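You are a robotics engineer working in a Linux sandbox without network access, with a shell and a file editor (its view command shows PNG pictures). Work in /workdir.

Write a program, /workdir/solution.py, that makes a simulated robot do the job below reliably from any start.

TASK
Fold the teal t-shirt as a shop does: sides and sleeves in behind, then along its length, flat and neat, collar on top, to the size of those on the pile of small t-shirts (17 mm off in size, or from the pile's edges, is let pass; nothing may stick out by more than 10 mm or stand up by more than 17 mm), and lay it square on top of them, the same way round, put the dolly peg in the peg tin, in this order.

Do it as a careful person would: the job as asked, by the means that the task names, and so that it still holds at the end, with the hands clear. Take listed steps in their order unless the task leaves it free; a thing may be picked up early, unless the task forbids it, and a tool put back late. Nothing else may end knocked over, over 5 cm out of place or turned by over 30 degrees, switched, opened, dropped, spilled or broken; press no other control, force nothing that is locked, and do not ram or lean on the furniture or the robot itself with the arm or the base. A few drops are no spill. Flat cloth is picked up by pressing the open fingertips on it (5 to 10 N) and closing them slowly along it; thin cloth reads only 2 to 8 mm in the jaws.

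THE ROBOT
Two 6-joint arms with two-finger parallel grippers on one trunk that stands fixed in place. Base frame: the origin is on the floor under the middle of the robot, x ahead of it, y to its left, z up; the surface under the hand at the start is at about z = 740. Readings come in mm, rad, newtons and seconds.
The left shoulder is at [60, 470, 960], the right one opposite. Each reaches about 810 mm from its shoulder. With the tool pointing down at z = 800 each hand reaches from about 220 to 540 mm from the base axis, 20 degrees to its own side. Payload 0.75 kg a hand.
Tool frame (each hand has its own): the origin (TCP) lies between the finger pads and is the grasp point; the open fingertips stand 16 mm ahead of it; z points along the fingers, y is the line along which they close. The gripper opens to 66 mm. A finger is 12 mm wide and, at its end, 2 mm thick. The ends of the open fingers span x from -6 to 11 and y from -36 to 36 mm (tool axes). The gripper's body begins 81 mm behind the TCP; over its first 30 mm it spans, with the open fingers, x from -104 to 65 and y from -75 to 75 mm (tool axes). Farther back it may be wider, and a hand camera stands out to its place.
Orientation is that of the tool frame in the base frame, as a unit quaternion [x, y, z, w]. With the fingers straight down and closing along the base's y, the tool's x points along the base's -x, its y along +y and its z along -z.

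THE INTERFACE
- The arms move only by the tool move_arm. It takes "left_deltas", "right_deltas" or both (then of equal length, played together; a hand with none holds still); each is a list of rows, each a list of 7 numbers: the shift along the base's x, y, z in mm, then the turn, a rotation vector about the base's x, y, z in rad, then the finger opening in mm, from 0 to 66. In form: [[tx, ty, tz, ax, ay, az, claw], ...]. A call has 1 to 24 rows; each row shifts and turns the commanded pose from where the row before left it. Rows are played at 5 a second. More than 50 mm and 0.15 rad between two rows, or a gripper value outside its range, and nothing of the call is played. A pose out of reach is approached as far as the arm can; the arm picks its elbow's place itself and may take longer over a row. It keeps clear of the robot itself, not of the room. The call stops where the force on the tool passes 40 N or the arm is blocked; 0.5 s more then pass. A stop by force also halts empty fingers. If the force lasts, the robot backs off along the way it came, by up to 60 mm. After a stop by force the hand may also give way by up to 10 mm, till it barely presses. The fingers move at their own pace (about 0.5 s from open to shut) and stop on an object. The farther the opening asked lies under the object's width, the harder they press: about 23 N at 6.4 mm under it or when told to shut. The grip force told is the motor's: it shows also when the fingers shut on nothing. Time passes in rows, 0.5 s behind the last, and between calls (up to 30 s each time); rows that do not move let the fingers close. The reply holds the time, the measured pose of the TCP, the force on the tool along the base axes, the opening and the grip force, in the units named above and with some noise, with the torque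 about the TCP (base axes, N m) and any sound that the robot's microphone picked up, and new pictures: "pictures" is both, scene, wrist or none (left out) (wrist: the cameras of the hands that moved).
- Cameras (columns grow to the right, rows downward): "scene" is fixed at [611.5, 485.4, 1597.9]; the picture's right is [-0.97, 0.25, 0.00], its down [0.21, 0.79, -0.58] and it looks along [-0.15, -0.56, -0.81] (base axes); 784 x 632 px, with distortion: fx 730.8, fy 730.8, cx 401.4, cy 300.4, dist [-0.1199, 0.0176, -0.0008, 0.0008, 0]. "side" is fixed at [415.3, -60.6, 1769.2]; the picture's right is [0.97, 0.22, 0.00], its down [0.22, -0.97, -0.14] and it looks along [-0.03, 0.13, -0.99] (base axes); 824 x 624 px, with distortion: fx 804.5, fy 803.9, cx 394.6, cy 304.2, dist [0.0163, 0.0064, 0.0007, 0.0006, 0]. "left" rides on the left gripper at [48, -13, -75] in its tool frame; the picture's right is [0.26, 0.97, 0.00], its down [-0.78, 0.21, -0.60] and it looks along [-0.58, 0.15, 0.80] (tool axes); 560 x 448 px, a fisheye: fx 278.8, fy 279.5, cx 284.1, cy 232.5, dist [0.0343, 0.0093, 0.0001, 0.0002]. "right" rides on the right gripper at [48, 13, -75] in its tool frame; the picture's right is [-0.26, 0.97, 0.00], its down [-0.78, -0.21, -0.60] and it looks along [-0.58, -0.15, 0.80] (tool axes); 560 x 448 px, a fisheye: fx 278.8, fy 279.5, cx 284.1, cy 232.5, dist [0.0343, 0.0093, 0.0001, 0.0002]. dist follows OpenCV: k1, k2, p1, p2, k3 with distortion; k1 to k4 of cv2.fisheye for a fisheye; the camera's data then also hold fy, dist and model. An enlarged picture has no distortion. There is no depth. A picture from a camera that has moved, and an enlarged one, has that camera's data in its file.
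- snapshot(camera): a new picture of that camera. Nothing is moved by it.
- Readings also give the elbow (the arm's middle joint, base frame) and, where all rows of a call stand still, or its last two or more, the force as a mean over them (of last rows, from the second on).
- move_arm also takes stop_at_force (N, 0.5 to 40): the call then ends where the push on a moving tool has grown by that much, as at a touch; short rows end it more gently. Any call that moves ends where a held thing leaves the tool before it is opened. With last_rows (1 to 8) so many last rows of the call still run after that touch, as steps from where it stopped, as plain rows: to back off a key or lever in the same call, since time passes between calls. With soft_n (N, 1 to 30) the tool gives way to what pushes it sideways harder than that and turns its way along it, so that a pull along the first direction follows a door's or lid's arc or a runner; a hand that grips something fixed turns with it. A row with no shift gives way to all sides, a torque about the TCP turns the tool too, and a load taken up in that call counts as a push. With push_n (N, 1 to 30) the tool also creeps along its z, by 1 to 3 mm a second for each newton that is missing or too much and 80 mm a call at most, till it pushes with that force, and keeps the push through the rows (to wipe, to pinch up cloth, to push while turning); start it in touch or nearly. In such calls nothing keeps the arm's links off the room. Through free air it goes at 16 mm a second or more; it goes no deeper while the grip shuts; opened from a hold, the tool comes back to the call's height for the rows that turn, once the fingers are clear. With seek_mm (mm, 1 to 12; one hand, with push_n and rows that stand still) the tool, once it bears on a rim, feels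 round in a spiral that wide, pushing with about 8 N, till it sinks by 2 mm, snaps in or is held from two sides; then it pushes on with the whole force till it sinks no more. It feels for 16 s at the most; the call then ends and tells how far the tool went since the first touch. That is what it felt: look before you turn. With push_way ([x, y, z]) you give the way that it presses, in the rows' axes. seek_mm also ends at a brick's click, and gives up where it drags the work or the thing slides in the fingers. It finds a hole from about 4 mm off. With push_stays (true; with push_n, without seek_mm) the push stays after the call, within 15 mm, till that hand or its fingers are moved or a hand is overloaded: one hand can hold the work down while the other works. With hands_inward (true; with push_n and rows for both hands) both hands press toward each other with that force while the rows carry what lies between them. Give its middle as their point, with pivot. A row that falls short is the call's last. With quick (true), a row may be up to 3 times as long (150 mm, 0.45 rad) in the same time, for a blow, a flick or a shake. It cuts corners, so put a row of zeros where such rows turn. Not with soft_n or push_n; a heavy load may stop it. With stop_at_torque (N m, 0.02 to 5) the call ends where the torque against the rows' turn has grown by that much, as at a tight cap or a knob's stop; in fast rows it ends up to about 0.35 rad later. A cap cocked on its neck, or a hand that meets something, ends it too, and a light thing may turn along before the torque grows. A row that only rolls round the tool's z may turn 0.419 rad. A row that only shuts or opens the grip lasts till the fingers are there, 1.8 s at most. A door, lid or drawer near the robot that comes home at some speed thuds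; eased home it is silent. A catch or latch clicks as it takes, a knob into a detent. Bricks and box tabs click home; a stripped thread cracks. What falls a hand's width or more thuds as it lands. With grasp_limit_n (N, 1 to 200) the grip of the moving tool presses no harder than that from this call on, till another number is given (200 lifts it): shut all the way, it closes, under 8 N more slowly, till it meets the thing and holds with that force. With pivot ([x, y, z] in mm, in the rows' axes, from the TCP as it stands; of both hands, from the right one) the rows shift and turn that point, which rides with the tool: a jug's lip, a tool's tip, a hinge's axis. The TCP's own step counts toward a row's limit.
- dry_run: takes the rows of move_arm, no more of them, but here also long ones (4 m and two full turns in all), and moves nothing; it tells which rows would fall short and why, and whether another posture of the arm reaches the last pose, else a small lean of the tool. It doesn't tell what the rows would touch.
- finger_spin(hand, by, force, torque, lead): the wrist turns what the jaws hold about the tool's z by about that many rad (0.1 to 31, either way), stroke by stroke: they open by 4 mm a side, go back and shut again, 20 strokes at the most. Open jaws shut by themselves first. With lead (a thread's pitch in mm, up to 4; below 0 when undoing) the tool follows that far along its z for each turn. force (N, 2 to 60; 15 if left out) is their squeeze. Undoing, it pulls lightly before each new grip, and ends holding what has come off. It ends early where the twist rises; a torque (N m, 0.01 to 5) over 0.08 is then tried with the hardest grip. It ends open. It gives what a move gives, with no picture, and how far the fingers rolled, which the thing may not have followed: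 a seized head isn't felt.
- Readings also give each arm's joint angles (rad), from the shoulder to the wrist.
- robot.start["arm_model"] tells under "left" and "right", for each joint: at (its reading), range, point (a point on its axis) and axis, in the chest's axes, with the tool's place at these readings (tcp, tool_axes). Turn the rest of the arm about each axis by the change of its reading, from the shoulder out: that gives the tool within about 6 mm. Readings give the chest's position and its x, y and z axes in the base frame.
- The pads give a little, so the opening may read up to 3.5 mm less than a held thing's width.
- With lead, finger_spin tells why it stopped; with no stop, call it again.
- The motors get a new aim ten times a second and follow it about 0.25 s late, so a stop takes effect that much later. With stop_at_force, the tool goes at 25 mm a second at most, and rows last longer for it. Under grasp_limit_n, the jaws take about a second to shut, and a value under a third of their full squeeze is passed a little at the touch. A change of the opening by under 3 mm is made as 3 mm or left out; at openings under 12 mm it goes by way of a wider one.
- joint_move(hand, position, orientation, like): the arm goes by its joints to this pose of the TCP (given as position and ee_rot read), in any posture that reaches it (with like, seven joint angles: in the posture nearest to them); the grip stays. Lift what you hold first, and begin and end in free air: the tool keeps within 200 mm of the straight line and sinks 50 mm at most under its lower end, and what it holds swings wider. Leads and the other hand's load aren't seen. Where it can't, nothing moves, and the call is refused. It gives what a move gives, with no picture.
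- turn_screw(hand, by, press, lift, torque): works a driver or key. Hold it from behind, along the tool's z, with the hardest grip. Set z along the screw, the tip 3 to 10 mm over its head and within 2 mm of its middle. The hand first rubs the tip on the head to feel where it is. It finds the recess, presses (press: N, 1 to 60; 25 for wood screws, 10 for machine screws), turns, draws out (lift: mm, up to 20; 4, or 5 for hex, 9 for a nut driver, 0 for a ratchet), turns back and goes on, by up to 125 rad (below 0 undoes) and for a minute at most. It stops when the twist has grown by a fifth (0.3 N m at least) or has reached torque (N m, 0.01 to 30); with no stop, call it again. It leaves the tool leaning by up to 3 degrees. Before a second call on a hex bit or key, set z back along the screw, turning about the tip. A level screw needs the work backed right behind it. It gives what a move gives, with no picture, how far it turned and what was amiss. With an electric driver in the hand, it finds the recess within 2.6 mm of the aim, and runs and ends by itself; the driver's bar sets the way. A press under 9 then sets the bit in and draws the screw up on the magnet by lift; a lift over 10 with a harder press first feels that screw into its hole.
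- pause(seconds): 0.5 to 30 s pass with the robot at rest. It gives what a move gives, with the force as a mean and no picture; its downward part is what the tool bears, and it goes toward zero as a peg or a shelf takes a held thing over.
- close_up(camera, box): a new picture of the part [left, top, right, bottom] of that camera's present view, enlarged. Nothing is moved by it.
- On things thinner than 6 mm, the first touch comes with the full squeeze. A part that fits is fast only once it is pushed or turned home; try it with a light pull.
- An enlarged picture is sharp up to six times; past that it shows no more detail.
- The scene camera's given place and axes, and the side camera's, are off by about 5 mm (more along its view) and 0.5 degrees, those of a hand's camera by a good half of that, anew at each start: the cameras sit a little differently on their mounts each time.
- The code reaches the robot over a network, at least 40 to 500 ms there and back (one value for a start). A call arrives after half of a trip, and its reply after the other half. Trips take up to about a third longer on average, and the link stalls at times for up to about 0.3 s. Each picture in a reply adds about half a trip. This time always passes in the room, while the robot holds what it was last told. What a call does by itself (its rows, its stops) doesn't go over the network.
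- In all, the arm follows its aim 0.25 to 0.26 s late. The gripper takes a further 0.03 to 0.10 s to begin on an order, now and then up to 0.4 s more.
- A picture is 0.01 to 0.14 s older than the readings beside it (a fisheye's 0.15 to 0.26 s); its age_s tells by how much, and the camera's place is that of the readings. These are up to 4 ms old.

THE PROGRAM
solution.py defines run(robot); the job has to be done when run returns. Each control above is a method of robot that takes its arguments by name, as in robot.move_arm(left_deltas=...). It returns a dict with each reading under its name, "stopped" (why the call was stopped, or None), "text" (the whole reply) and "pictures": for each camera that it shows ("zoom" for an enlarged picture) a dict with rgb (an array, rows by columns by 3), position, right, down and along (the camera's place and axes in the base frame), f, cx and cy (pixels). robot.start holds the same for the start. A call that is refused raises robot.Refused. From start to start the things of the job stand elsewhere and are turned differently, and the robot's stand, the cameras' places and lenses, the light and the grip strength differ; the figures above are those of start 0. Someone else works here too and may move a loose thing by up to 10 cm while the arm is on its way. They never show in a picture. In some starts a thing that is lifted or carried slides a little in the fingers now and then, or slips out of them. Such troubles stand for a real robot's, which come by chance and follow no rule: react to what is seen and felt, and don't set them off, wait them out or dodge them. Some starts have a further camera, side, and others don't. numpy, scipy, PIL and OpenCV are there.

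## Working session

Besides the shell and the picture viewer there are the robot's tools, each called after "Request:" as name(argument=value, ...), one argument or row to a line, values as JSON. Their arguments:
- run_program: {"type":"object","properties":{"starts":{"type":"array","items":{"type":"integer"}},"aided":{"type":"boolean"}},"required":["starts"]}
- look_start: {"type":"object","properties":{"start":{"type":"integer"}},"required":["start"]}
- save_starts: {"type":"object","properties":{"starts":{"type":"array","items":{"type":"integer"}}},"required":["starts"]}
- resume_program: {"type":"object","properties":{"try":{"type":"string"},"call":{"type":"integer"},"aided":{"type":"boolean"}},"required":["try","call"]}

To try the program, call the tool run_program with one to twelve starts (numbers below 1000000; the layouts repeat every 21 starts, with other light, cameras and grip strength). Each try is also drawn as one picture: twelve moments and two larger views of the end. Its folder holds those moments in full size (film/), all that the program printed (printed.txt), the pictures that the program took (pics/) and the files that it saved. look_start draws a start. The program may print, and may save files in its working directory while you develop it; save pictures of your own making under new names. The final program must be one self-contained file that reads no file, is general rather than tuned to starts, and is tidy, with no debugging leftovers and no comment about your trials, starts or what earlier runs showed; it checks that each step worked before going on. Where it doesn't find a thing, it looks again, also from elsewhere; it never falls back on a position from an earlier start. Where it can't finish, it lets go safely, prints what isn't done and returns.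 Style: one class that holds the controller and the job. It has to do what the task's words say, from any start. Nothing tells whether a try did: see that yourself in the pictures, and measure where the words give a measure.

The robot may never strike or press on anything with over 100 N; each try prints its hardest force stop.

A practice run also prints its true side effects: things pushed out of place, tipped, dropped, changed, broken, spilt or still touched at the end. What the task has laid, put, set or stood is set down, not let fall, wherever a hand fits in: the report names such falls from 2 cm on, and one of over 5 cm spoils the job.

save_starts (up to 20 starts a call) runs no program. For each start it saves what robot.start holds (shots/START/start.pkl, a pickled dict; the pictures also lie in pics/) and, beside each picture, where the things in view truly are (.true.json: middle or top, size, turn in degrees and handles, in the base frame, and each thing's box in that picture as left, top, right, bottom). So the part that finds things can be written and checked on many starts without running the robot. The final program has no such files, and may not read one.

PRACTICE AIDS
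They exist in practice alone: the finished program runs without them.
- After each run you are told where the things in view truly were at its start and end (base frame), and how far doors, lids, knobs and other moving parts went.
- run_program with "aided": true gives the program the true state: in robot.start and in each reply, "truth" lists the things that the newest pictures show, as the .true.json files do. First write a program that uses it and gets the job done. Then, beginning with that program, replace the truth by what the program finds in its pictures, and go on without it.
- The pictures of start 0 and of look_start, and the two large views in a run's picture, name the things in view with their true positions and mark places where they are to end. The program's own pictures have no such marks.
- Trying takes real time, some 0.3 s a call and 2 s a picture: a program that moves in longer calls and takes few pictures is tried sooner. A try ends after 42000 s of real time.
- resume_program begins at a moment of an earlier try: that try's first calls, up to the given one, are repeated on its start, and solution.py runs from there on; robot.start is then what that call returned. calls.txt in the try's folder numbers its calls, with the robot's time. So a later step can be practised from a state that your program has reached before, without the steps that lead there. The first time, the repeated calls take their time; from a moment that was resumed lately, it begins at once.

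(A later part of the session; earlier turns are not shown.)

```bash
cd /workdir && cat src/e_cloth.py
```

```text
    # ---- Handling cloth

    def look_at_shirt(self, height=4.0):
        """Map the shirt's outline at a height over the table, from more places where some of it is hidden."""
        views = []
        for pose in (ACROSS, OVER, WIDE):
            views += self.look_from({hand: self.own(hand, pose) for hand in HANDS})
            if pose is ACROSS:
                views += [self.view(name) for name in self.robot.start["pictures"] if name not in HANDS]
            cloth = cloth_map(views, TABLE + height)
            if cloth and (cloth.hidden < 0.015 or pose is WIDE):
                self.cloth = cloth
                return cloth
        raise Unfinished("the teal t-shirt is not in sight")

    def bite(self, point, out, **how):
        """Where and how to pinch: a point of the outline and the bearing out of the cloth there."""
        return Bag(**{**dict(point=point, out=way(out), closing=out, depth=14, opening=36, thickness=10, base=0), **how})

    def edge_bite(self, at, toward, within=(-np.inf, np.inf), **how):
        """A bite at the outline's farthest point toward an angle of a frame, within a stretch of the frame's x."""
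        local = unplace(self.cloth.outline, at)
        reach = np.where((local[:, 0] > within[0]) & (local[:, 0] < within[1]), local @ way(toward), -np.inf)
        near = norm(local - local[reach.argmax()]) < 25
        return self.bite(self.cloth.outline[near & (reach > reach.max() - 2)].mean(0), at[2] + toward, **how)

    def pinch_poses(self, bites):
        """The poses for bites, or None if one is out of reach."""
        likes, tips = {}, {}
        for hand, bite in bites.items():
            home = outward(hand, bite.point)
            likes[hand] = home + wrap(bite.closing + np.pi / 2 - home, np.pi), 0.1
            tips[hand] = vec(*(bite.point - bite.depth * bite.out), self.arms[hand].floor + bite.base)
        poses = poses_at(tips, likes)
        for pose in (poses or {}).values():
            pose[:2] += 3 * way(pose[3])
        return poses

    def edge_shift(self, view, bite):
        """How far the cloth's edge about a bite lies from the map's in a close view."""
        patch, z = bite.point + GRID[:56, :56] - GRID[28, 28], TABLE + 0.6 * bite.thickness
        seen = from_above(view, view.free & (view.masks.teal | ~view.masks.dark), z, patch) > 0.99
        seen &= norm(patch - bite.point) < 50
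        cloth = from_above(view, view.masks.teal, z, patch)[seen]
        shifts = [vec(*shift) for shift in product(np.arange(-16, 17, 2), repeat=2)]
        return min(shifts, key=lambda s: abs(sample(self.cloth.mask, patch[seen] - s) - cloth).sum() + 0.25 * s @ s)

    def pinch(self, bites):
        """Press the open fingertips on the cloth and close them. Returns whether every hand holds cloth.

        Each bite then tells where the cloth lay that is now at the jaws (held), and that in the map (mapped).
        """
        poses = self.pinch_poses(bites)
        if poses is None or not self.travel({h: pose + raised(34 + bites[h].thickness) for h, pose in poses.items()}, 36):
            return False
        shifts = {hand: self.edge_shift(self.view(hand), bite) if bite.depth else vec(0, 0) for hand, bite in bites.items()}
        for hand, pose in poses.items():
            pose[:2] += shifts[hand]
        self.move({h: [(pose + raised(12 + bites[h].thickness), bites[h].opening), pose - raised(4)]
                   for h, pose in poses.items()}, step=15)
        for _ in range(4):
            deeper = {}
            for hand in poses:
                reach = norm(self.tip(hand)[:2] - SHOULDER[hand][:2])
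                push = self.reply[hand + "_wrist_force"][2] - 2000 / reach
                if push < 4.0 and self.arms[hand].pose[2] > TABLE + bites[hand].base - 22:
                    deeper[hand] = [self.arms[hand].pose - raised((8.5 - push) * reach ** 2 / 400e3)]
            if not deeper or not self.move(deeper):
                break
        for hand, bite in bites.items():
            bite.held = self.tip(hand)[:2] - 0.28 * bite.opening * bite.out
            bite.mapped = bite.held - shifts[hand]
        self.move({hand: [(None, 0)] for hand in poses})
        for hand, bite in bites.items():
            arm = self.arms[hand]
            arm.pinched = arm.pose[3:5].copy()
            if bite.thickness <= 10:
                arm.floor = np.clip(self.tip(hand)[2], TABLE - 2, min(TABLE + 8, arm.floor + 3))
        return self.holds(poses)

    def holds(self, hands):
        return all(self.arms[hand].grip == 0 and self.gap(hand) > 0.8 for hand in hands)

    def lead(self, tracks, spin=0.0, step=45.0):
        """Lead held cloth along tracks (x, y, height over the table), turning the hands by spin on the way.

        Points out of reach are drawn in. Returns whether the cloth is still held at the end.
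        """
        hands = list(tracks)
        last = np.array([self.arms[hand].pose for hand in hands])
        points = [last[:, :3]]
        for stop in zip(*tracks.values()):
            goal = np.array([point + vec(0, 0, self.arms[hand].floor) for hand, point in zip(hands, stop)])
            points += list(np.linspace(points[-1], goal, int(norm(goal - points[-1]).max() / (2 * step)) + 2)[1:])
        stops = []
        for tips in points[1:]:
            for hand in hands:
                self.arms[hand].pinched[0] += spin / (len(points) - 1)
            likes = {hand: (self.arms[hand].pinched + pose[3:5]) / 2 for hand, pose in zip(hands, last)}
            for _ in range(40):
                poses = poses_at(dict(zip(hands, tips)), likes)
                if poses:
                    break
                tips = tips + [vec(*way(outward(hand, tip)), 0) * (-4 if tip[0] > 285 else 4) for hand, tip in zip(hands, tips)]
            else:
                return False
            last = np.array([poses[hand] for hand in hands])
            stops.append(last)
        for _ in range(3):
            arrived = self.move(dict(zip(hands, zip(*stops))), step)
            if arrived or not self.holds(hands):
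                return arrived and self.holds(hands)
            passed = np.argmin([norm(stop[0, :3] - self.tip(hands[0])) for stop in stops])
            stops = stops[min(passed + 1, len(stops) - 1):]
        return False

    def release(self, strokes, opening=26):
        """Open, and stroke each hand's pinch flat on the way out."""
        plan = {}
        for hand, stroke in strokes.items():
            pose = self.arms[hand].pose
            out = next((option.pose for share in np.linspace(1, 0.2, 5)
                        for option in pose_options(hand, pose[:3] + share * vec(*stroke, 0), *pose[3:5])), pose)
            plan[hand] = [(None, opening), out, out + raised(50)]
        self.move(plan, step=22)

    def pull_taut(self):
        """Draw the hands apart till the cloth holds them back. Returns half the span at which it is just taut."""
        left, right = (self.arms[hand].pose[:3] - vec(0, 0, self.arms[hand].floor) for hand in HANDS)
        half = norm(left - right) / 2
        slack = min(2 * half - norm(self.tip("left") - self.tip("right")), 4)
        while half < 225:
            half += 12
            if not self.lead({hand: [(left + right) / 2 + SIDE[hand] * half * unit(left - right)] for hand in HANDS}):
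                break
            apart = norm(self.tip("left") - self.tip("right"))
            if 2 * half - apart > slack + 10:
                return (apart + slack) / 2
        return half

    def put_down(self):
        """After a slip or a miss, lay down on the bench what the hands still hold, and let go."""
        holding = [hand for hand in HANDS if self.holds([hand])]
        height = max([self.tip(hand)[2] - TABLE for hand in holding], default=0)
        if height > 150:
            for hand in set(HANDS) - set(holding):
                self.move({hand: [self.arms[hand].pose + raised(30), self.own(hand, REST)]})
            half = norm(self.tip("left") - self.tip("right")) / 2 - 10 if len(holding) == 2 else 0
            self.lead({hand: [place(vec(x, SIDE[hand] * half, z), self.bench) for x, z in ((300, HANG), (40, 60), (40, 14))]
                       for hand in holding})
        elif height > 35:
            self.lead({hand: [vec(*self.tip(hand)[:2], 25)] for hand in holding})
        shut = [hand for hand in HANDS if self.arms[hand].grip == 0]
        if shut:
            self.release({hand: vec(0, 0) for hand in shut})

    # ---- Spreading the shirt

    def lay(self, bites, end, facing, travel):
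        """Take the shirt by two points, let it hang, pull it taut, and lay it out toward the origin of the frame end.

        facing is then the bearing from the right hand to the left, and travel how far off the laying begins.
        """
        if not self.pinch(bites):
            return False
        left, right = bites["left"].held, bites["right"].held
        spin, half = wrap(facing - bearing(left - right)), max(norm(left - right) / 2 - 6, 85)
        hanging = place(vec(0.65 * travel, 0), end)

        def abreast(*stops):
            return {hand: [vec(*(place(vec(x, 0), end) + SIDE[hand] * half * way(facing)), z) for x, z in stops] for hand in HANDS}

        lift = {hand: [vec(*((left + right) / 2 * (1 - share) + hanging * share + SIDE[hand] * half * way(facing - spin * (1 - share))),
                           50 + share * (HANG - 50)) for share in np.linspace(0, 1, 6)] for hand in HANDS}
        if not self.lead(lift, spin):
            return False
        half = self.pull_taut() + 2
        far = next((x for x in np.arange(travel, 0, -8) if poses_at(
            {hand: track[0] + vec(0, 0, TABLE + 4) for hand, track in abreast((x, HANG - 25)).items()},
            {hand: (0, 1.3) for hand in HANDS})), 0)
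        if not (self.holds(HANDS) and self.lead(abreast((far - 25, HANG), (far, HANG - 35), (far - 15, 375), (45, 45)))):
            return False
        half -= 4
        if not self.lead(abreast((18, LOW)), step=20):
            return False
        self.last_held = np.array([self.tip(hand)[:2] for hand in HANDS])
        self.release({hand: -25 * way(end[2]) for hand in HANDS})
        return True

    def drag(self, hand, bite, goal):
        """Pull the shirt over the table by one point."""
        if not (self.pinch({hand: bite}) and self.lead({hand: [vec(*bite.held, 22), vec(*goal, 22), vec(*goal, 10)]})):
            return False
        self.release({hand: vec(0, 0)})
        return True

    def corner_bites(self, pair):
        """Bites at two corners for the left and the right hand; across the tips of a heap."""
        bites = {hand: self.bite(corner.point, bearing(corner.out)) for hand, corner in zip(HANDS, pair)}
        for bite in bites.values():
            if self.cloth.area < HEAP_AREA:
                bite.depth, bite.opening, bite.closing, bite.thickness = 19, 50, bite.closing + np.pi / 2, 20
        return bites

    def lay_by(self, pair, away):
        """Lay the shirt out by two corners, toward the robot or away; or pull one nearer that its hand does not reach."""
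        bites = self.corner_bites(pair)
        for hand, other in (HANDS, HANDS[::-1]):
            if not self.pinch_poses({hand: bites[hand]}):
                toward = SHOULDER[hand][:2] - bites[hand].point
                goal = bites[hand].point + unit(toward) * max(norm(toward) - 665, 50)
                return self.drag(other, bites[hand], vec(max(goal[0], self.bench[0] + 50), goal[1]))
        if away:
            return self.lay(bites, vec(*place(vec(410, 0), self.bench), self.bench[2] + np.pi), self.bench[2] + np.pi / 2, 390)
        return self.lay(bites, self.bench, self.bench[2] + np.pi / 2, 440)

    def turn_round(self, pair):
        """Set an edge down at a quarter turn, change hands, and lay the shirt out by it after another quarter turn."""
        facing = 0.0 if pair[0].point[0] > pair[1].point[0] else np.pi
        if not self.lay(self.corner_bites(pair), vec(self.bench[0] + 165, 0, np.pi / 2 - facing), facing, 210):
            return False
        found = corners(self.look_at_shirt())
        return self.lay_by([min(found, key=lambda corner: norm(corner.point - held)) for held in self.last_held[::-1]], False)

    def spread_once(self):
        """One step toward the shirt lying open: lay a heap out by its tips, else by the free edge that is most like the hem."""
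        cloth, heap = self.cloth, self.cloth.area < HEAP_AREA

        def rank(edge):
            if heap:
                return -edge.length - 60 * sum(end.sharp for end in edge.ends)
            return edge.doubt + 30 * sum(norm(self.last_held - end.point).min() < 70 for end in edge.ends)

        for edge in sorted(edges(cloth), key=rank):
            bites = self.corner_bites(edge.ends).values()
            if edge.length < 170 or not all(any(self.pinch_poses({hand: bite}) for hand in HANDS) for bite in bites):
                continue
            face_up, askew = len(cloth.duck) > DUCK_CELLS, abs(wrap(edge.frame[2] - self.bench[2]))
            near = askew < np.pi / 2
            pair = edge.ends if near else edge.ends[::-1]
            if heap or edge.doubt > 2.3:
                return self.lay_by(pair, heap or near == face_up)
            if abs(askew - np.pi * face_up) < 1.75:
                return self.lay_by(edge.ends[::-1] if face_up else edge.ends, False)
            return self.turn_round(pair) if self.pinch_poses(self.corner_bites(pair)) else self.lay_by(pair, False)
        hand, point = min(product(HANDS, cloth.outline), key=lambda choice: norm(choice[1] - SHOULDER[choice[0]][:2]))
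        bite = self.bite(point, bearing(point - cloth.centre), depth=22, opening=54)
        return self.drag(hand, bite, point + place(vec(150, 0), self.bench) - cloth.centre)

    def fetch(self):
        """Lift the shirt from on or beside the pile, and lay it down on the bench."""
        on_pile = depth_in(draw(place(FOLDED, self.things["pile"])))
        top = cloth_map(self.cloth.views, PILE_TOP + 10) or self.cloth
        room, base = np.minimum(top.depth, on_pile), PILE_TOP - TABLE
        if room.max() < 30:
            room, base = np.minimum(self.cloth.depth, -on_pile - 30), 0
        spots = GRID[room > min(room.max() - 3, 34)]
        point = spots[norm(spots - SHOULDER["right"][:2]).argmin()]
        bite = self.bite(point, outward("right", point) + np.pi / 2, depth=0, opening=54, thickness=25, base=base)
        if self.pinch({"right": bite}):
            self.lead({"right": [vec(*point, HANG), vec(*place(vec(200, 0), self.bench), HANG)]})
        self.put_down()

    def spread(self):
        """Get the shirt to lie flat on the bench, face down, its hem toward the robot. Returns its frame."""
        lays = 0
        for _ in range(14):
            cloth = self.look_at_shirt()
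            if cloth.mask[draw(place(FOLDED * 1.25, self.things["pile"]))].any() and cloth.area < HEAP_AREA * 1.5:
                self.fetch()
                continue
            fit = lie(cloth, SHIRT, self.bench)
            placed = norm(fit.at[:2] - self.bench[:2]) < 60 and abs(fit.at[2] - self.bench[2]) < 0.2
            if placed and len(cloth.duck) <= DUCK_CELLS and fit.overlap > 0.8 and fit.high[0] - fit.low[0] > 400:
                if fit.overlap > 0.905 - 0.012 * lays and sleeve_area(cloth, fit.at) > 4000 - 700 * lays:
                    return fit.at
                lays += 1
                self.last_held = np.zeros((2, 2))
            if not self.spread_once():
                self.put_down()
        raise Unfinished("the t-shirt could not be spread out")
```

```bash
cd /workdir && cat src/f_fold.py
```

```text
    # ---- Folding

    def fold_over(self, bites, shifts, landings):
        """Fold the cloth over: lead each bite in an arch to where its shift ends, and stroke it flat there."""
        tracks = {}
        for hand, bite in bites.items():
            rise = 0.4 * norm(shifts[hand])
            tracks[hand] = [vec(*(bite.held + shifts[hand] * (1 - np.cos(a)) / 2), rise * np.sin(a) + landings[hand] * min(a / 1.5, 1))
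                            for a in np.linspace(0, np.pi - np.arcsin(min(24 / rise, 0.8)), 7)[1:]]
        if not self.lead(tracks, step=30):
            return False
        self.release({hand: 30 * unit(shifts[hand]) for hand in bites}, 40)
        return True

    def fold_side(self, at, hand, edge, landing):
        """Fold the side and the sleeve at this hand over the back, so that the fold comes to lie on the line edge."""
        side, other, line = SIDE[hand], HANDS[hand == "left"], self.cloth.outline
        corner = norm(line - self.edge_bite(at, side * 1.9, (-50, 60)).point).argmin()
        bites = {hand: self.edge_bite(at, side * 1.7, (280, 292)),
                 other: self.bite(line[(corner - int(side * 10 / CELL)) % len(line)], at[2] + side * 1.7)}
        if not self.pinch(bites):
            return False
        shifts = {}
        for taker, outside in ((hand, SLEEVE_CREASE), (other, CORNER_CREASE)):
            x, y = unplace(bites[taker].mapped, at)
            shifts[taker] = 2 * (edge(x) + side * outside - y) * way(at[2] + np.pi / 2)
        return self.fold_over(bites, shifts, {hand: LOW + landing, other: LOW + 4})

    def right_edge(self, at):
        """The line for the second side's fold: along the first, with the collar midway between them."""
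        left = side_edge(self.cloth, at, 1, 30, 380)
        at_collar = (left(380) - HALF_FOLDED + neck(self.cloth, at)) / 2 - HALF_FOLDED
        return np.poly1d(np.polyfit((30, 380), (left(30) - 2 * HALF_FOLDED + 6, at_collar), 1))

    def fold_hem(self, strip):
        """Fold the hem up toward the collar, so that the length is that of the shirts on the pile."""
        bites = {hand: self.edge_bite(strip.at, SIDE[hand] * 2.36, (-50, 60), depth=17, opening=44, thickness=18) for hand in HANDS}
        if not self.pinch(bites):
            return False
        held = {hand: unplace(bite.mapped, strip.at) for hand, bite in bites.items()}
        crease, aside = strip.high[0] - FOLDED_LENGTH - CROSS_CREASE, (held["left"] + held["right"])[1] / 2 - 3
        shifts = {hand: place(vec(2 * (crease - x), 3 * SIDE[hand] - aside), vec(0, 0, strip.at[2])) for hand, (x, _) in held.items()}
        return self.fold_over(bites, shifts, {hand: LOW + 16 for hand in HANDS})

    def slide(self, at, goal):
        """Pull the folded shirt over the table to a place, by the corners of its fold."""
        bites = {hand: self.edge_bite(at, SIDE[hand] * 2.36, depth=15, opening=42, thickness=22) for hand in HANDS}
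        if not self.pinch(bites):
            return False
        ends = {hand: place(unplace(self.tip(hand)[:2], at), goal) for hand in HANDS}
        if not self.lead({hand: [vec(*self.tip(hand)[:2], 12), vec(*ends[hand], 12)] for hand in HANDS}, goal[2] - at[2], 30):
            return False
        self.release({hand: vec(0, 0) for hand in HANDS})
        return True

    def checked(self, done, shape, at):
        """After a step, how the shirt lies against the shape that it should have now."""
        if not done:
            self.put_down()
        return lie(self.look_at_shirt(14 if shape is FOLDED else 9), shape, at)

    def fold(self, at):
        """Fold the spread shirt and bring it near. Returns how it lies then, or None if a fold went wrong."""
        for hand, shape, landing in (("left", HALF_DONE, 6), ("right", STRIP, 14)):
            edge = np.poly1d([HALF_FOLDED + 6]) if hand == "left" else self.right_edge(at)
            for _ in range(3):
                fit = self.checked(self.fold_side(at, hand, edge, landing), shape, at)
                if max(fit.low[1] * SIDE[hand], fit.high[1] * SIDE[hand]) < 190:
                    break
            if fit.overlap < 0.75:
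                return None
            at = fit.at
        for _ in range(3):
            strip = squared(self.cloth, at, 200, 380)
            fit = self.checked(self.fold_hem(strip), FOLDED, vec(*place(vec(strip.high[0] - 110, 0), strip.at), strip.at[2]))
            if fit.high[0] - fit.low[0] < 370:
                break
        for _ in range(4):
            if fit.overlap < 0.65:
                return None
            if norm(fit.at[:2] - PICK_PLACE[:2]) < 35:
                return squared(self.cloth, fit.at, -85, 65)
            done = self.slide(fit.at, PICK_PLACE)
            fit = self.checked(done, FOLDED, PICK_PLACE if done else fit.at)
        return None

    # ---- Stacking

    def over_pile(self):
        """A view of the pile from straight above, or from as near to that as the arm reaches."""
        pile = self.things["pile"]
        heading = outward("right", pile)
        for back, height in product(range(0, 300, 20), (390, 350, 310)):
            pose = make_pose((*(pile[:2] - back * way(heading)), PILE_TOP + height), heading, np.arctan(back / height) + 0.17, CAMERA_DOWN)
            pose[:3] -= tool_frame(pose)[1] @ RIGHT_CAMERA
            if reachable("right", pose, 0.5):
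                return self.look_from({"right": pose})[0]
        raise Unfinished("the pile is out of reach")

    def look_at_pile(self):
        """The pile's place, its x toward the collars: the end with the darker neckline."""
        at = self.locate("pile", "right")
        view, z = self.over_pile(), PILE_TOP - 9
        depth = depth_in(ndimage.binary_fill_holes(largest(from_above(view, view.masks.pile, z) > 0.5)))
        shade = from_above(view, view.masks.val, z)
        fits = [settle(depth, border(FOLDED), vec(*at[:2], wrap(at[2] + half))) for half in (0, np.pi)]
        self.things["pile"] = max(fits, key=lambda at: np.mean(
            sample(shade, place(NECKLINE - vec(18, 0), at)) - sample(shade, place(NECKLINE, at))))
        return self.things["pile"]

    def scoop(self, edge, slant):
        """Slide the right hand's lower finger under the folded shirt, from its corner along the edge, and grip all layers."""
        arm = self.arms["right"]

        def at(x, y, z, opening=62):
            return opened(edge_pose(edge, (x, y, arm.floor + z), 0.82 + 0.13 * opening / 62, -slant), opening)

        if not self.travel({"right": at(-89, -15, 25)}, 62):
            return False
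        self.move({"right": [at(-89, -15, -4)]}, step=12)
        arm.floor = np.clip(arm.floor + self.tip("right")[2] - at(0, 0, 0)[2], TABLE - 2, TABLE + 10)
        if self.move({"right": [at(-89, -15, 3), at(-89, 6, 1.5), at(0, SCOOP - 8, 2)]}, step=14):
            self.move({"right": [(at(0, SCOOP - 8 * gap / 62, 2.5, gap), gap) for gap in (46, 32, 18, 0, 0)]}, step=15)
        return self.holds(["right"])

    @staticmethod
    def way_onto(goal):
        """The poses that lay the hanging shirt on a place, with the fingers as little aslant as their reach allows."""
        best = None
        for slant in np.arange(0, 0.9, 0.2):
            wanted = [edge_pose(goal, (x, y, PILE_TOP + z), *angles, slant) for x, y, z, *angles in SWEEP + LAY_BACK]
            poses = [in_reach(pose, 30) for pose in wanted]
            cost = 1.5 * slant + (abs(np.subtract(poses, wanted)) @ make_pose((0.05, 0.05, 0), tilt=1)).max()
            if best is None or cost < best.cost:
                best = Bag(cost=cost, slant=slant, sweep=poses[:len(SWEEP)], back=poses[len(SWEEP):])
            if best.cost < 1.5 * (slant + 0.2):
                break
        return best

    def stack(self, folded, pile):
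        """Take the folded shirt by its right side, let it hang, and lay it on the pile, turned front up."""
        edge = vec(*place(vec(folded.high[0] - SCOOP_FROM_COLLAR, -folded.width / 2), folded.at), folded.at[2])
        goal = vec(*place(vec((folded.high[0] - folded.low[0]) / 2 - SCOOP_FROM_COLLAR, 0), pile), pile[2])
        path = self.way_onto(goal)
        if not self.scoop(edge, path.slant):
            return False
        floor, (x, y, z, *angles) = self.arms["right"].floor, APPROACH
        lift = [in_reach(edge_pose(edge, (0, y, floor + z), tilt, -path.slant * tilt / 0.82, path.slant * (1 - tilt / 0.82)), 3000, 0.6)
                for y, z, tilt in LIFT]
        approach = [in_reach(edge_pose(goal, (x, y, PILE_TOP + z), *angles, path.slant), 200)]
        for poses, step in ((lift, 35), (approach, 48), (path.sweep, 35), (path.back, 25)):
            if not (self.move({"right": poses}, step) and self.holds(["right"])):
                return False
        end = opened(path.back[-1], 28)
        out = [in_reach(end + make_pose(place(shift, vec(0, 0, pile[2]))), 30, 0.3)
               for shift in ((-8, SCOOP + 16, 12), (-8, SCOOP + 22, 90))]
        self.move({"right": [(end, 36), *out]}, step=22)
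        return True

    def look_on_pile(self):
        """How the shirt lies on the pile, in the pile's frame: its offset, its bounds, and its size."""
        pile, view = self.things["pile"], self.over_pile()
        cloth = cloth_map([view], PILE_TOP + 14)
        if cloth is None:
            return None
        fit, local = lie(cloth, FOLDED, pile), unplace(cloth.outline, pile)
        beside = (from_above(view, view.masks.pile, PILE_TOP - 9) > 0.5) & draw(place(FOLDED * 2, pile)) & ~draw(place(FOLDED * 1.2, pile))
        return Bag(off=vec(*unplace(fit.at[:2], pile), fit.at[2] - pile[2]), low=local.min(0), high=local.max(0), size=fit.high - fit.low,
                   overlap=fit.overlap, face_up=len(cloth.duck) > 10 * DUCK_CELLS, pile_moved=beside.sum() * CELL ** 2 > 1500)

    def touch(self, track, opening, heading, roll=0.0):
        """Lead the right hand's open fingertips along a track over the pile's top."""
        tips = place(np.array(track) + vec(0, 0, PILE_TOP), self.things["pile"])
        option = next(pose_options("right", tips[norm(tips - SHOULDER["right"]).argmax()], heading, 0.1), None)
        poses = [make_pose(tip, *option.pose[3:5], roll) for tip in tips] if option else []
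        if poses and self.travel({"right": poses[0]}, opening):
            self.move({"right": poses[1:]}, step=16)

    def tidy(self):
        """Push the shirt square on the pile and pat it flat. Returns whether it then lies as it should."""
        pile = self.things["pile"]
        for _ in range(4):
            lying = self.look_on_pile()
            if not lying or lying.overlap < 0.6 or not lying.face_up:
                return False
            if norm(lying.off * vec(1, 1, 110)) < 6:
                break
            point, push = nudge_for(lying.off)
            end = point + unit(push) * min(norm(push) + 12, 42)
            self.touch([(*point, 53), (*point, 3), (*end, 3), (*end, 60)], 24, outward("right", pile), CAMERA_DOWN)
        self.touch([(*point, z) for point in PATS for z in (54, 9, 54)], 60, pile[2] - np.pi / 2)
        lying = self.look_on_pile()
        if not lying or lying.pile_moved:
            return False
        over = np.r_[-lying.low, lying.high] - np.tile(PILE_SIZE, 2) / 2
        return lying.overlap > 0.85 and -17 < over.min() and over.max() < 10 and abs(lying.size - PILE_SIZE).max() < 17

    # ---- The job

    def choose_bench(self):
        """The place for the hem: between the arms, as near as the table and the trunk allow."""
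        self.bench = next(at for at in (vec(x, 0, 0) for x in np.arange(268, 800, 4))
                          if sample(self.room, place([(0, 150), (0, -150)], at)).min() > 10)

    def fold_and_stack(self):
        """Fold the shirt and lay it on the pile; begin anew where it slips or comes out untidy."""
        self.choose_bench()
        for name in ("tin", "peg"):
            self.clear_away(name)
        laid = 0
        for _ in range(7):
            folded = self.fold(self.spread())
            if folded is None:
                continue
            if not self.stack(folded, self.look_at_pile()):
                self.put_down()
                continue
            if self.tidy():
                return
            laid += 1
            if laid == LAY_ATTEMPTS:
                raise Unfinished("the t-shirt is on the pile, but not as neatly as asked")
        raise Unfinished("the t-shirt is not folded and on the pile")

    def stand_clear(self):
        """Lay down what the hands still hold, and take them out of the way."""
        self.put_down()
        self.travel({hand: self.own(hand, REST) for hand in HANDS}, 66)

    def attempt(self, step):
        """Do a step, or say why it is not done. Returns whether it is done."""
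        try:
            step()
        except (Unfinished, self.robot.Refused) as trouble:
            print(f"Not done ({step.__name__.replace('_', ' ')}): {trouble}")
            with suppress(self.robot.Refused):
                for hand in HANDS:
                    self.take_stock(hand, [self.arms[hand].pose])
                self.stand_clear()
            return False
        return True

    def run(self):
        if self.attempt(self.survey):
            for step in (self.fold_and_stack, self.put_tin_back, self.put_peg_in_tin, self.stand_clear):
                self.attempt(step)


def run(robot):
    ShirtFolder(robot).run()
```

```bash
cd /workdir && cat solution.py; cat exp.py; cat dev.py; cat build.py; ls tools
```

```text
import sys; sys.path.insert(0,'/workdir')
from exp import *
core.LAY_ATTEMPTS=1
def job(F):
    F.survey(); F.attempt(F.fold_and_stack)
    inspect(F,'end',vec(*F.things['pile'][:2],815))
    if START in(105,108,118):
        F.look_at_shirt(); F.fetch(); F.look_at_shirt()
    else:
        for s in(F.put_tin_back,F.put_peg_in_tin): F.attempt(s)
    F.stand_clear()
def run(robot): launch(robot,X,job)
"""helpers for experiments"""
from dev import *
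RUN=int((re.search(r"runs/(\d+)",os.getcwd()) or [0,0])[1])
_lie,_squared=core.lie,core.squared
def lie(c,shape,at):
    f=_lie(c,shape,at); say('FIT',f.at[:2],round(np.degrees(f.at[2]),1),f'{f.overlap:.3f}',f.low,f.high,'size',f.high-f.low,*(('sleeve',sleeve_area(c,f.at)) if shape is SHIRT else ()))
    if shape is HALF_DONE or shape is STRIP:
        try: say('   SIDES',*[side_edge(c,f.at,s,30,380)(vec(30,380)) for s in((1,-1) if shape is STRIP else (1,))],'in old frame',*[side_edge(c,at,s,30,380)(vec(30,380)) for s in((1,-1) if shape is STRIP else (1,))])
        except Exception: pass
    return f
def squared(c,at,a,b):
    f=_squared(c,at,a,b); say('SQ',f.at[:2],round(np.degrees(f.at[2]),1),f.low,f.high,'size',f.high-f.low,f'width {f.width:.1f}'); return f
core.lie,core.squared=lie,squared
class X(ShirtFolder):
    def look_at_shirt(s,*a):
        c=super().look_at_shirt(*a); shirt(s,traceback.extract_stack()[-2].name); return c
    def look_on_pile(s):
        r=super().look_on_pile(); s.k=getattr(s,'k',0)+1
        say('LYING',*((r.off[:2],round(np.degrees(r.off[2]),1),r.low,r.high,'size',r.size,f'{r.overlap:.3f}',r.face_up,r.pile_moved) if r else ()))
        report(s,f'on{s.k}',vec(*s.things['pile'][:2],815),s.top); return r
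    def over_pile(s): s.top=super().over_pile(); return s.top
    def touch(s,track,*a):
        if len(track)==4: say('NUDGE',vec(*track[1][:2]),vec(*track[2][:2])-track[1][:2])
        super().touch(track,*a)
    def stack(s,f,pile):
        s.frame=f.at; report(s,'folded',vec(*f.at[:2],755)); s.k=0; s.stacking=0
        ok=super().stack(f,pile); s.stacking=None; say('STACK',ok,s.arms['right'].pose[3:]); return ok
    stacking=None
    def holds(s,hands):
        if s.stacking is not None:
            s.stacking+=1
            if s.stacking==2: zoom(s,'hang',s.tip('right')-vec(0,0,90),180)
            if s.stacking==4: zoom(s,'swept',vec(*s.things['pile'][:2],865),170)
        return super().holds(hands)
    def tidy(s):
        ok=super().tidy(); say('TIDY',ok); return ok
    def look_at_pile(s):
        p=super().look_at_pile(); say('PILE',p[:2],round(np.degrees(wrap(p[2])),1),slabs(s)); return p
    def lay_by(s,pair,away):
        say('LAYBY',[c.point for c in pair],away,[(round(e.doubt,1),round(e.length)) for e in edges(s.cloth)[:3]]); return super().lay_by(pair,away)
def slabs(F): return [(t['centre'][:2],round(wrap(t['yaw']+90,360))) for n in('orange','grey','yellow') for t in [F.spy.truth.get(f'folded {n} t-shirt')] if t]
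def relaunch(robot,cls,job,run,n):
    log=pickle.load(open('/workdir/runs/'+run+'/log.pkl','rb')); e=next(x for x in log[::-1] if x['n']<=n)
    spy=Spy(robot); spy.n=n; last=next(x for x in log[::-1] if x['n']<=n and 'left_position' in x)
    first=pickle.load(open(f"/workdir/shots/0/start.pkl",'rb'))
    cams=[c for c in ('scene','side') if any(c in x['pics'] for x in log)]
    spy.start={**first,**last,'left_joint angles':first['left_joint angles'],'right_joint angles':first['right_joint angles'],'pictures':dict.fromkeys(cams)}
    spy.log=[x for x in log if x['n']<=n]
    F=cls(spy); spy.F=F; F.spy=spy; F.errors=e['errors']; F.arms={h:Bag(**vars(a)) for h,a in e['arms'].items()}
    for a in F.arms.values(): a.pose=np.r_[a.pose,0][:7]
    F.things,F.homes=dict(e.get('things',{})),dict(e.get('homes',{}))
    F.room=pickle.load(open('/workdir/layouts.pkl','rb'))[int(run.split('start')[1])%21].room; F.choose_bench()
    try: job(F)
    except Exception: say(traceback.format_exc()); print(traceback.format_exc()[-300:])
    finally: spy.save()
def zoom(F,tag,point,size=170,cam='scene'):
    if getattr(F,'dry',0): return
    if not hasattr(F,'fixed'): F.fixed={}
    if cam not in F.fixed: F.fixed[cam]=F.view(cam)
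    v=F.fixed[cam]; u=project(v,vec(*point)); r=size*v.focal[0]/norm(vec(*point)-v.position)
    box=[max(0,u[0]-r),max(0,u[1]-r),min(v.rgb.shape[1],u[0]+r),min(v.rgb.shape[0],u[1]+r)]
    if box[2]-box[0]<r or box[3]-box[1]<r: return
    p=F.spy.r.close_up(camera=cam,box=[int(b) for b in box])['pictures']['zoom']['rgb']; F.spy.n+=1; cv2.imwrite(f'z{F.spy.n:03d}_{tag}.jpg',p[:,:,::-1])
def eye(F,tag,hand):
    p=F.spy.r.snapshot(camera=hand)['pictures'][hand]['rgb']; F.spy.n+=1; cv2.imwrite(f'z{F.spy.n:03d}_{tag}.jpg',p[:,:,::-1])
def mid(F,dz=0): return (F.tip('left')+F.tip('right'))/2+vec(0,0,dz)
def inspect(F,tag,point,hand='right',size=150):
    """enlarged views from above and from two sides"""
    if getattr(F,'dry',0): return
    point=vec(*point); o=outward(hand,point)
    for aside,tilt,d in((1.3,1.0,230),(-1.3,1.0,230)):
        for a,t in sorted(product(aside*np.linspace(1,0,6),tilt+np.linspace(-.3,.6,7)),key=lambda c:abs(c[0]-aside)+2*abs(c[1]-tilt)):
            p=make_pose(point+d*vec(*(-np.sin(t)*way(o+a)),np.cos(t)),o+a,t-.25)
            if reachable(hand,p,.5): break
        else: continue
        v=F.look_from({hand:p})[0]; u=project(v,point); r=size*v.focal[0]/norm(point-v.position)
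        box=np.clip([u[0]-r,u[1]-r,u[0]+r,u[1]+r],0,[560,448,560,448])
        im=F.spy.r.close_up(camera=hand,box=[int(b) for b in box])['pictures']['zoom']['rgb']; F.spy.n+=1; cv2.imwrite(f'z{F.spy.n:03d}_{tag}.jpg',im[::-1,::-1,::-1])
def camera_pose(hand,at,like):
    p=make_pose((0,0,0),*like); tcp,ax=tool_frame(p); p[:3]=at-(tcp+ax@vec(48,-13*SIDE[hand],-75)); return p
def above(F,point,hand='right'):
    o=outward(hand,point)
    for back,h,t,r in product((0,40,80,120,160),(380,340,300),(.2,.35,.5),(2.86,)):
        p=camera_pose(hand,point+vec(*(-back*way(o)),h),(o,t,r))
        if reachable(hand,p,.5): return F.look_from({hand:p})[0]
def peek(F,point,like,d,hand='right'):
    ax=tool_frame(make_pose((0,0,0),*like))[1]@vec(-.58,-.15,.8)
    for el in(.95,1.1,.8,1.25,.65):
        p=camera_pose(hand,point+d*vec(*(-np.cos(el)*unit(ax[:2])),np.sin(el)),like)
        if reachable(hand,p,.4): say('PEEK',F.spy.n); return F.look_from({hand:p})[0]
def report(F,tag,point,v=0):
    if v==0: v=above(F,point)
    if getattr(F,'dry',0) or v is None: return
    u=project(v,point); r=160*v.focal[0]/norm(point-v.position); box=np.clip([u[0]-r,u[1]-r,u[0]+r,u[1]+r],0,[560,448,560,448])
    pic=F.spy.close_up(camera='right',box=[int(b) for b in box])['pictures']['zoom']; z=F.view('right',pic)
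    t,o=F.spy.truth['teal t-shirt'],F.spy.truth['folded orange t-shirt']; T=vec(*o['centre'][:2],np.radians(o['yaw']+90)) if point[2]>790 else F.frame
    g=np.stack(np.meshgrid(np.arange(150,-150,-.6),np.arange(150,-150,-.6),indexing='ij'),-1)
    im=np.uint8(from_above(z,z.rgb,point[2],place(g,T)))[:,:,::-1].copy(); cv2.rectangle(im,(250-157,250-191),(250+157,250+191),(0,0,255),1)
    c=unplace(np.array(t['corners'])[:,:2],T); c=c[np.argsort(bearing(c))]; base=802 if point[2]>790 else 740
    for q in c: cv2.circle(im,np.int32(250-q[::-1]/.6).tolist(),4,(0,0,255),-1)
    cv2.imwrite(f'z{F.spy.n:03d}_{tag}.jpg',im)
    say('REPORT',tag,'com',unplace(t['centre'][:2],T).round(),'neck',unplace(t['neck'][:2],T).round(),c.round().astype(int).tolist(),'z',t['centre'][2]-base,t['top_z']-base,'slab',o['centre'][:2],o['yaw'])
    q=np.array(t['own_corners']); say('TIPS',np.c_[unplace(q[:,:2],T),q[:,2]-base].round().astype(int).tolist())
def touch(F,frame,z,path,opening,tilt=.6,hand='right'):
    ps=[next(pose_options(hand,place(vec(x,y,z+h),frame),frame[2],tilt)).pose for x,y,h in path]
    F.travel({hand:ps[0]},opening); F.move({hand:ps[1:]},step=22)
import sys,os,re,time,pickle,traceback; sys.path.insert(0,'/workdir')
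from core import *
import core
np.set_printoptions(precision=1,suppress=True,linewidth=200)
def say(*a):
    with open('out.txt','a') as f: print(*a,file=f)
START=int(re.search(r"start(\d+)",os.getcwd()+'start0').group(1))
class Spy:
    def __init__(s,robot):
        s.r=robot; s.start=robot.start; s.Refused=robot.Refused; s.log=[]; s.n=0; s.truth={}; s.F=None; s.note(robot.start,'start',{},0)
    def note(s,r,name,kw,dt):
        for t in r.get('truth',[]) or []: s.truth[t['name']]={**s.truth.get(t['name'],{}),**t}
        e={k:v for k,v in r.items() if k!='pictures'}; e['call']=(name,kw); e['n']=s.n; e['dt']=dt; e['pics']={}
        if s.F: e['errors']=s.F.errors; e['things']=s.F.things; e['homes']=s.F.homes; e['arms']={h:Bag(**vars(a)) for h,a in s.F.arms.items()}
        for c,p in r.get('pictures',{}).items():
            e['pics'][c]={k:v for k,v in p.items() if k!='rgb'}; e['pics'][c]['file']=f'p{s.n:03d}_{c}.jpg'
            cv2.imwrite(e['pics'][c]['file'],p['rgb'][:,:,::-1],[cv2.IMWRITE_JPEG_QUALITY,97,cv2.IMWRITE_JPEG_SAMPLING_FACTOR,cv2.IMWRITE_JPEG_SAMPLING_FACTOR_444])
        s.log.append(pickle.loads(pickle.dumps(e)))
    def save(s): pickle.dump(s.log,open('log.pkl','wb'))
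    def __getattr__(s,name):
        def call(**kw):
            t=time.time(); r=getattr(s.r,name)(**kw); s.n+=1; s.note(r,name,kw,time.time()-t)
            if name=='move_arm':
                F=s.F; F.reply=r; who=[f.name for f in traceback.extract_stack() if 'core' in f.filename or 'solution' in f.filename][-3:-1]
                o=f"#{s.n} {'/'.join(who)} t={r['time_s']} real={time.time()-t:.0f}"
                for h in HANDS:
                    if h+'_deltas' in kw: o+=f" {h[0]}:{F.tip(h).round()} t{F.arms[h].pose[4]:.1f} e={(F.tip(h)-F.arms[h].pose[:3]).round()} Fz={r[h+'_wrist_force'][2]:.0f} g={r[h+'_finger_gap']}"
                say(o)
                x=[l[:230] for l in r['text'].split('\n') if not l.startswith(('left_','right_','chest','time','left joints','right joints','stops so'))]
                if any(x): say('    !!',x)
            return r
        return call
def launch(robot,cls,job):
    spy=Spy(robot); F=cls(spy); spy.F=F; F.spy=spy
    try: job(F)
    except Exception: say(traceback.format_exc()); print(traceback.format_exc()[-300:])
    finally: spy.save()
def state(F): return {k:v for k,v in vars(F).items() if k not in('robot','spy','reply','cloth')}
def shirt(F,tag):
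    t=F.spy.truth.get('teal t-shirt',{})
    say('== ',tag,f"n={F.spy.n} area={F.cloth.area:.0f} hid={F.cloth.hidden:.2f} duck={len(F.cloth.duck)}",t.get('own_corners'),t.get('neck'),t.get('centre'),t.get('top_z'))
    num=0;den=1e-12
    for v in F.cloth.views:
        w=from_above(v,v.free,TABLE+4)*sharpness(v)**2*(6 if v.name=='side' else 1); num=num+w[...,None]*from_above(v,v.rgb/F.white[v.name]*220,TABLE+4); den=den+w
    c=Bag(**vars(F.cloth)); c.views=None; c.depth=None; c.top=np.uint8(np.clip(num/den[...,None],0,255)); c.tag=tag; c.truth=t; c.n=F.spy.n; c.bench=F.bench
    pickle.dump(c,open(f'm{F.spy.n:03d}.pkl','wb'))
import glob
open('/workdir/core.py','w').write(''.join(open(f).read() for f in sorted(glob.glob('/workdir/src/*.py'))))
cal1.py
cal2.py
cal3.py
crop.py
dry.py
dry2.py
dryx.py
ed.py
fake.py
fmask.py
fric.py
fric2.py
fric3.py
half.py
heap.py
last.sh
lookopt.py
maps.py
mklayouts.py
mont.py
neck.py
off.py
seq.py
showlay.py
slv.py
t1.py
t10.py
t11.py
t12.py
t13.py
t14.py
t2.py
t3.py
t4.py
t5.py
t6.py
t7.py
t8.py
t9.py
tips.py
wid.py
xfer.py
zs.py
```

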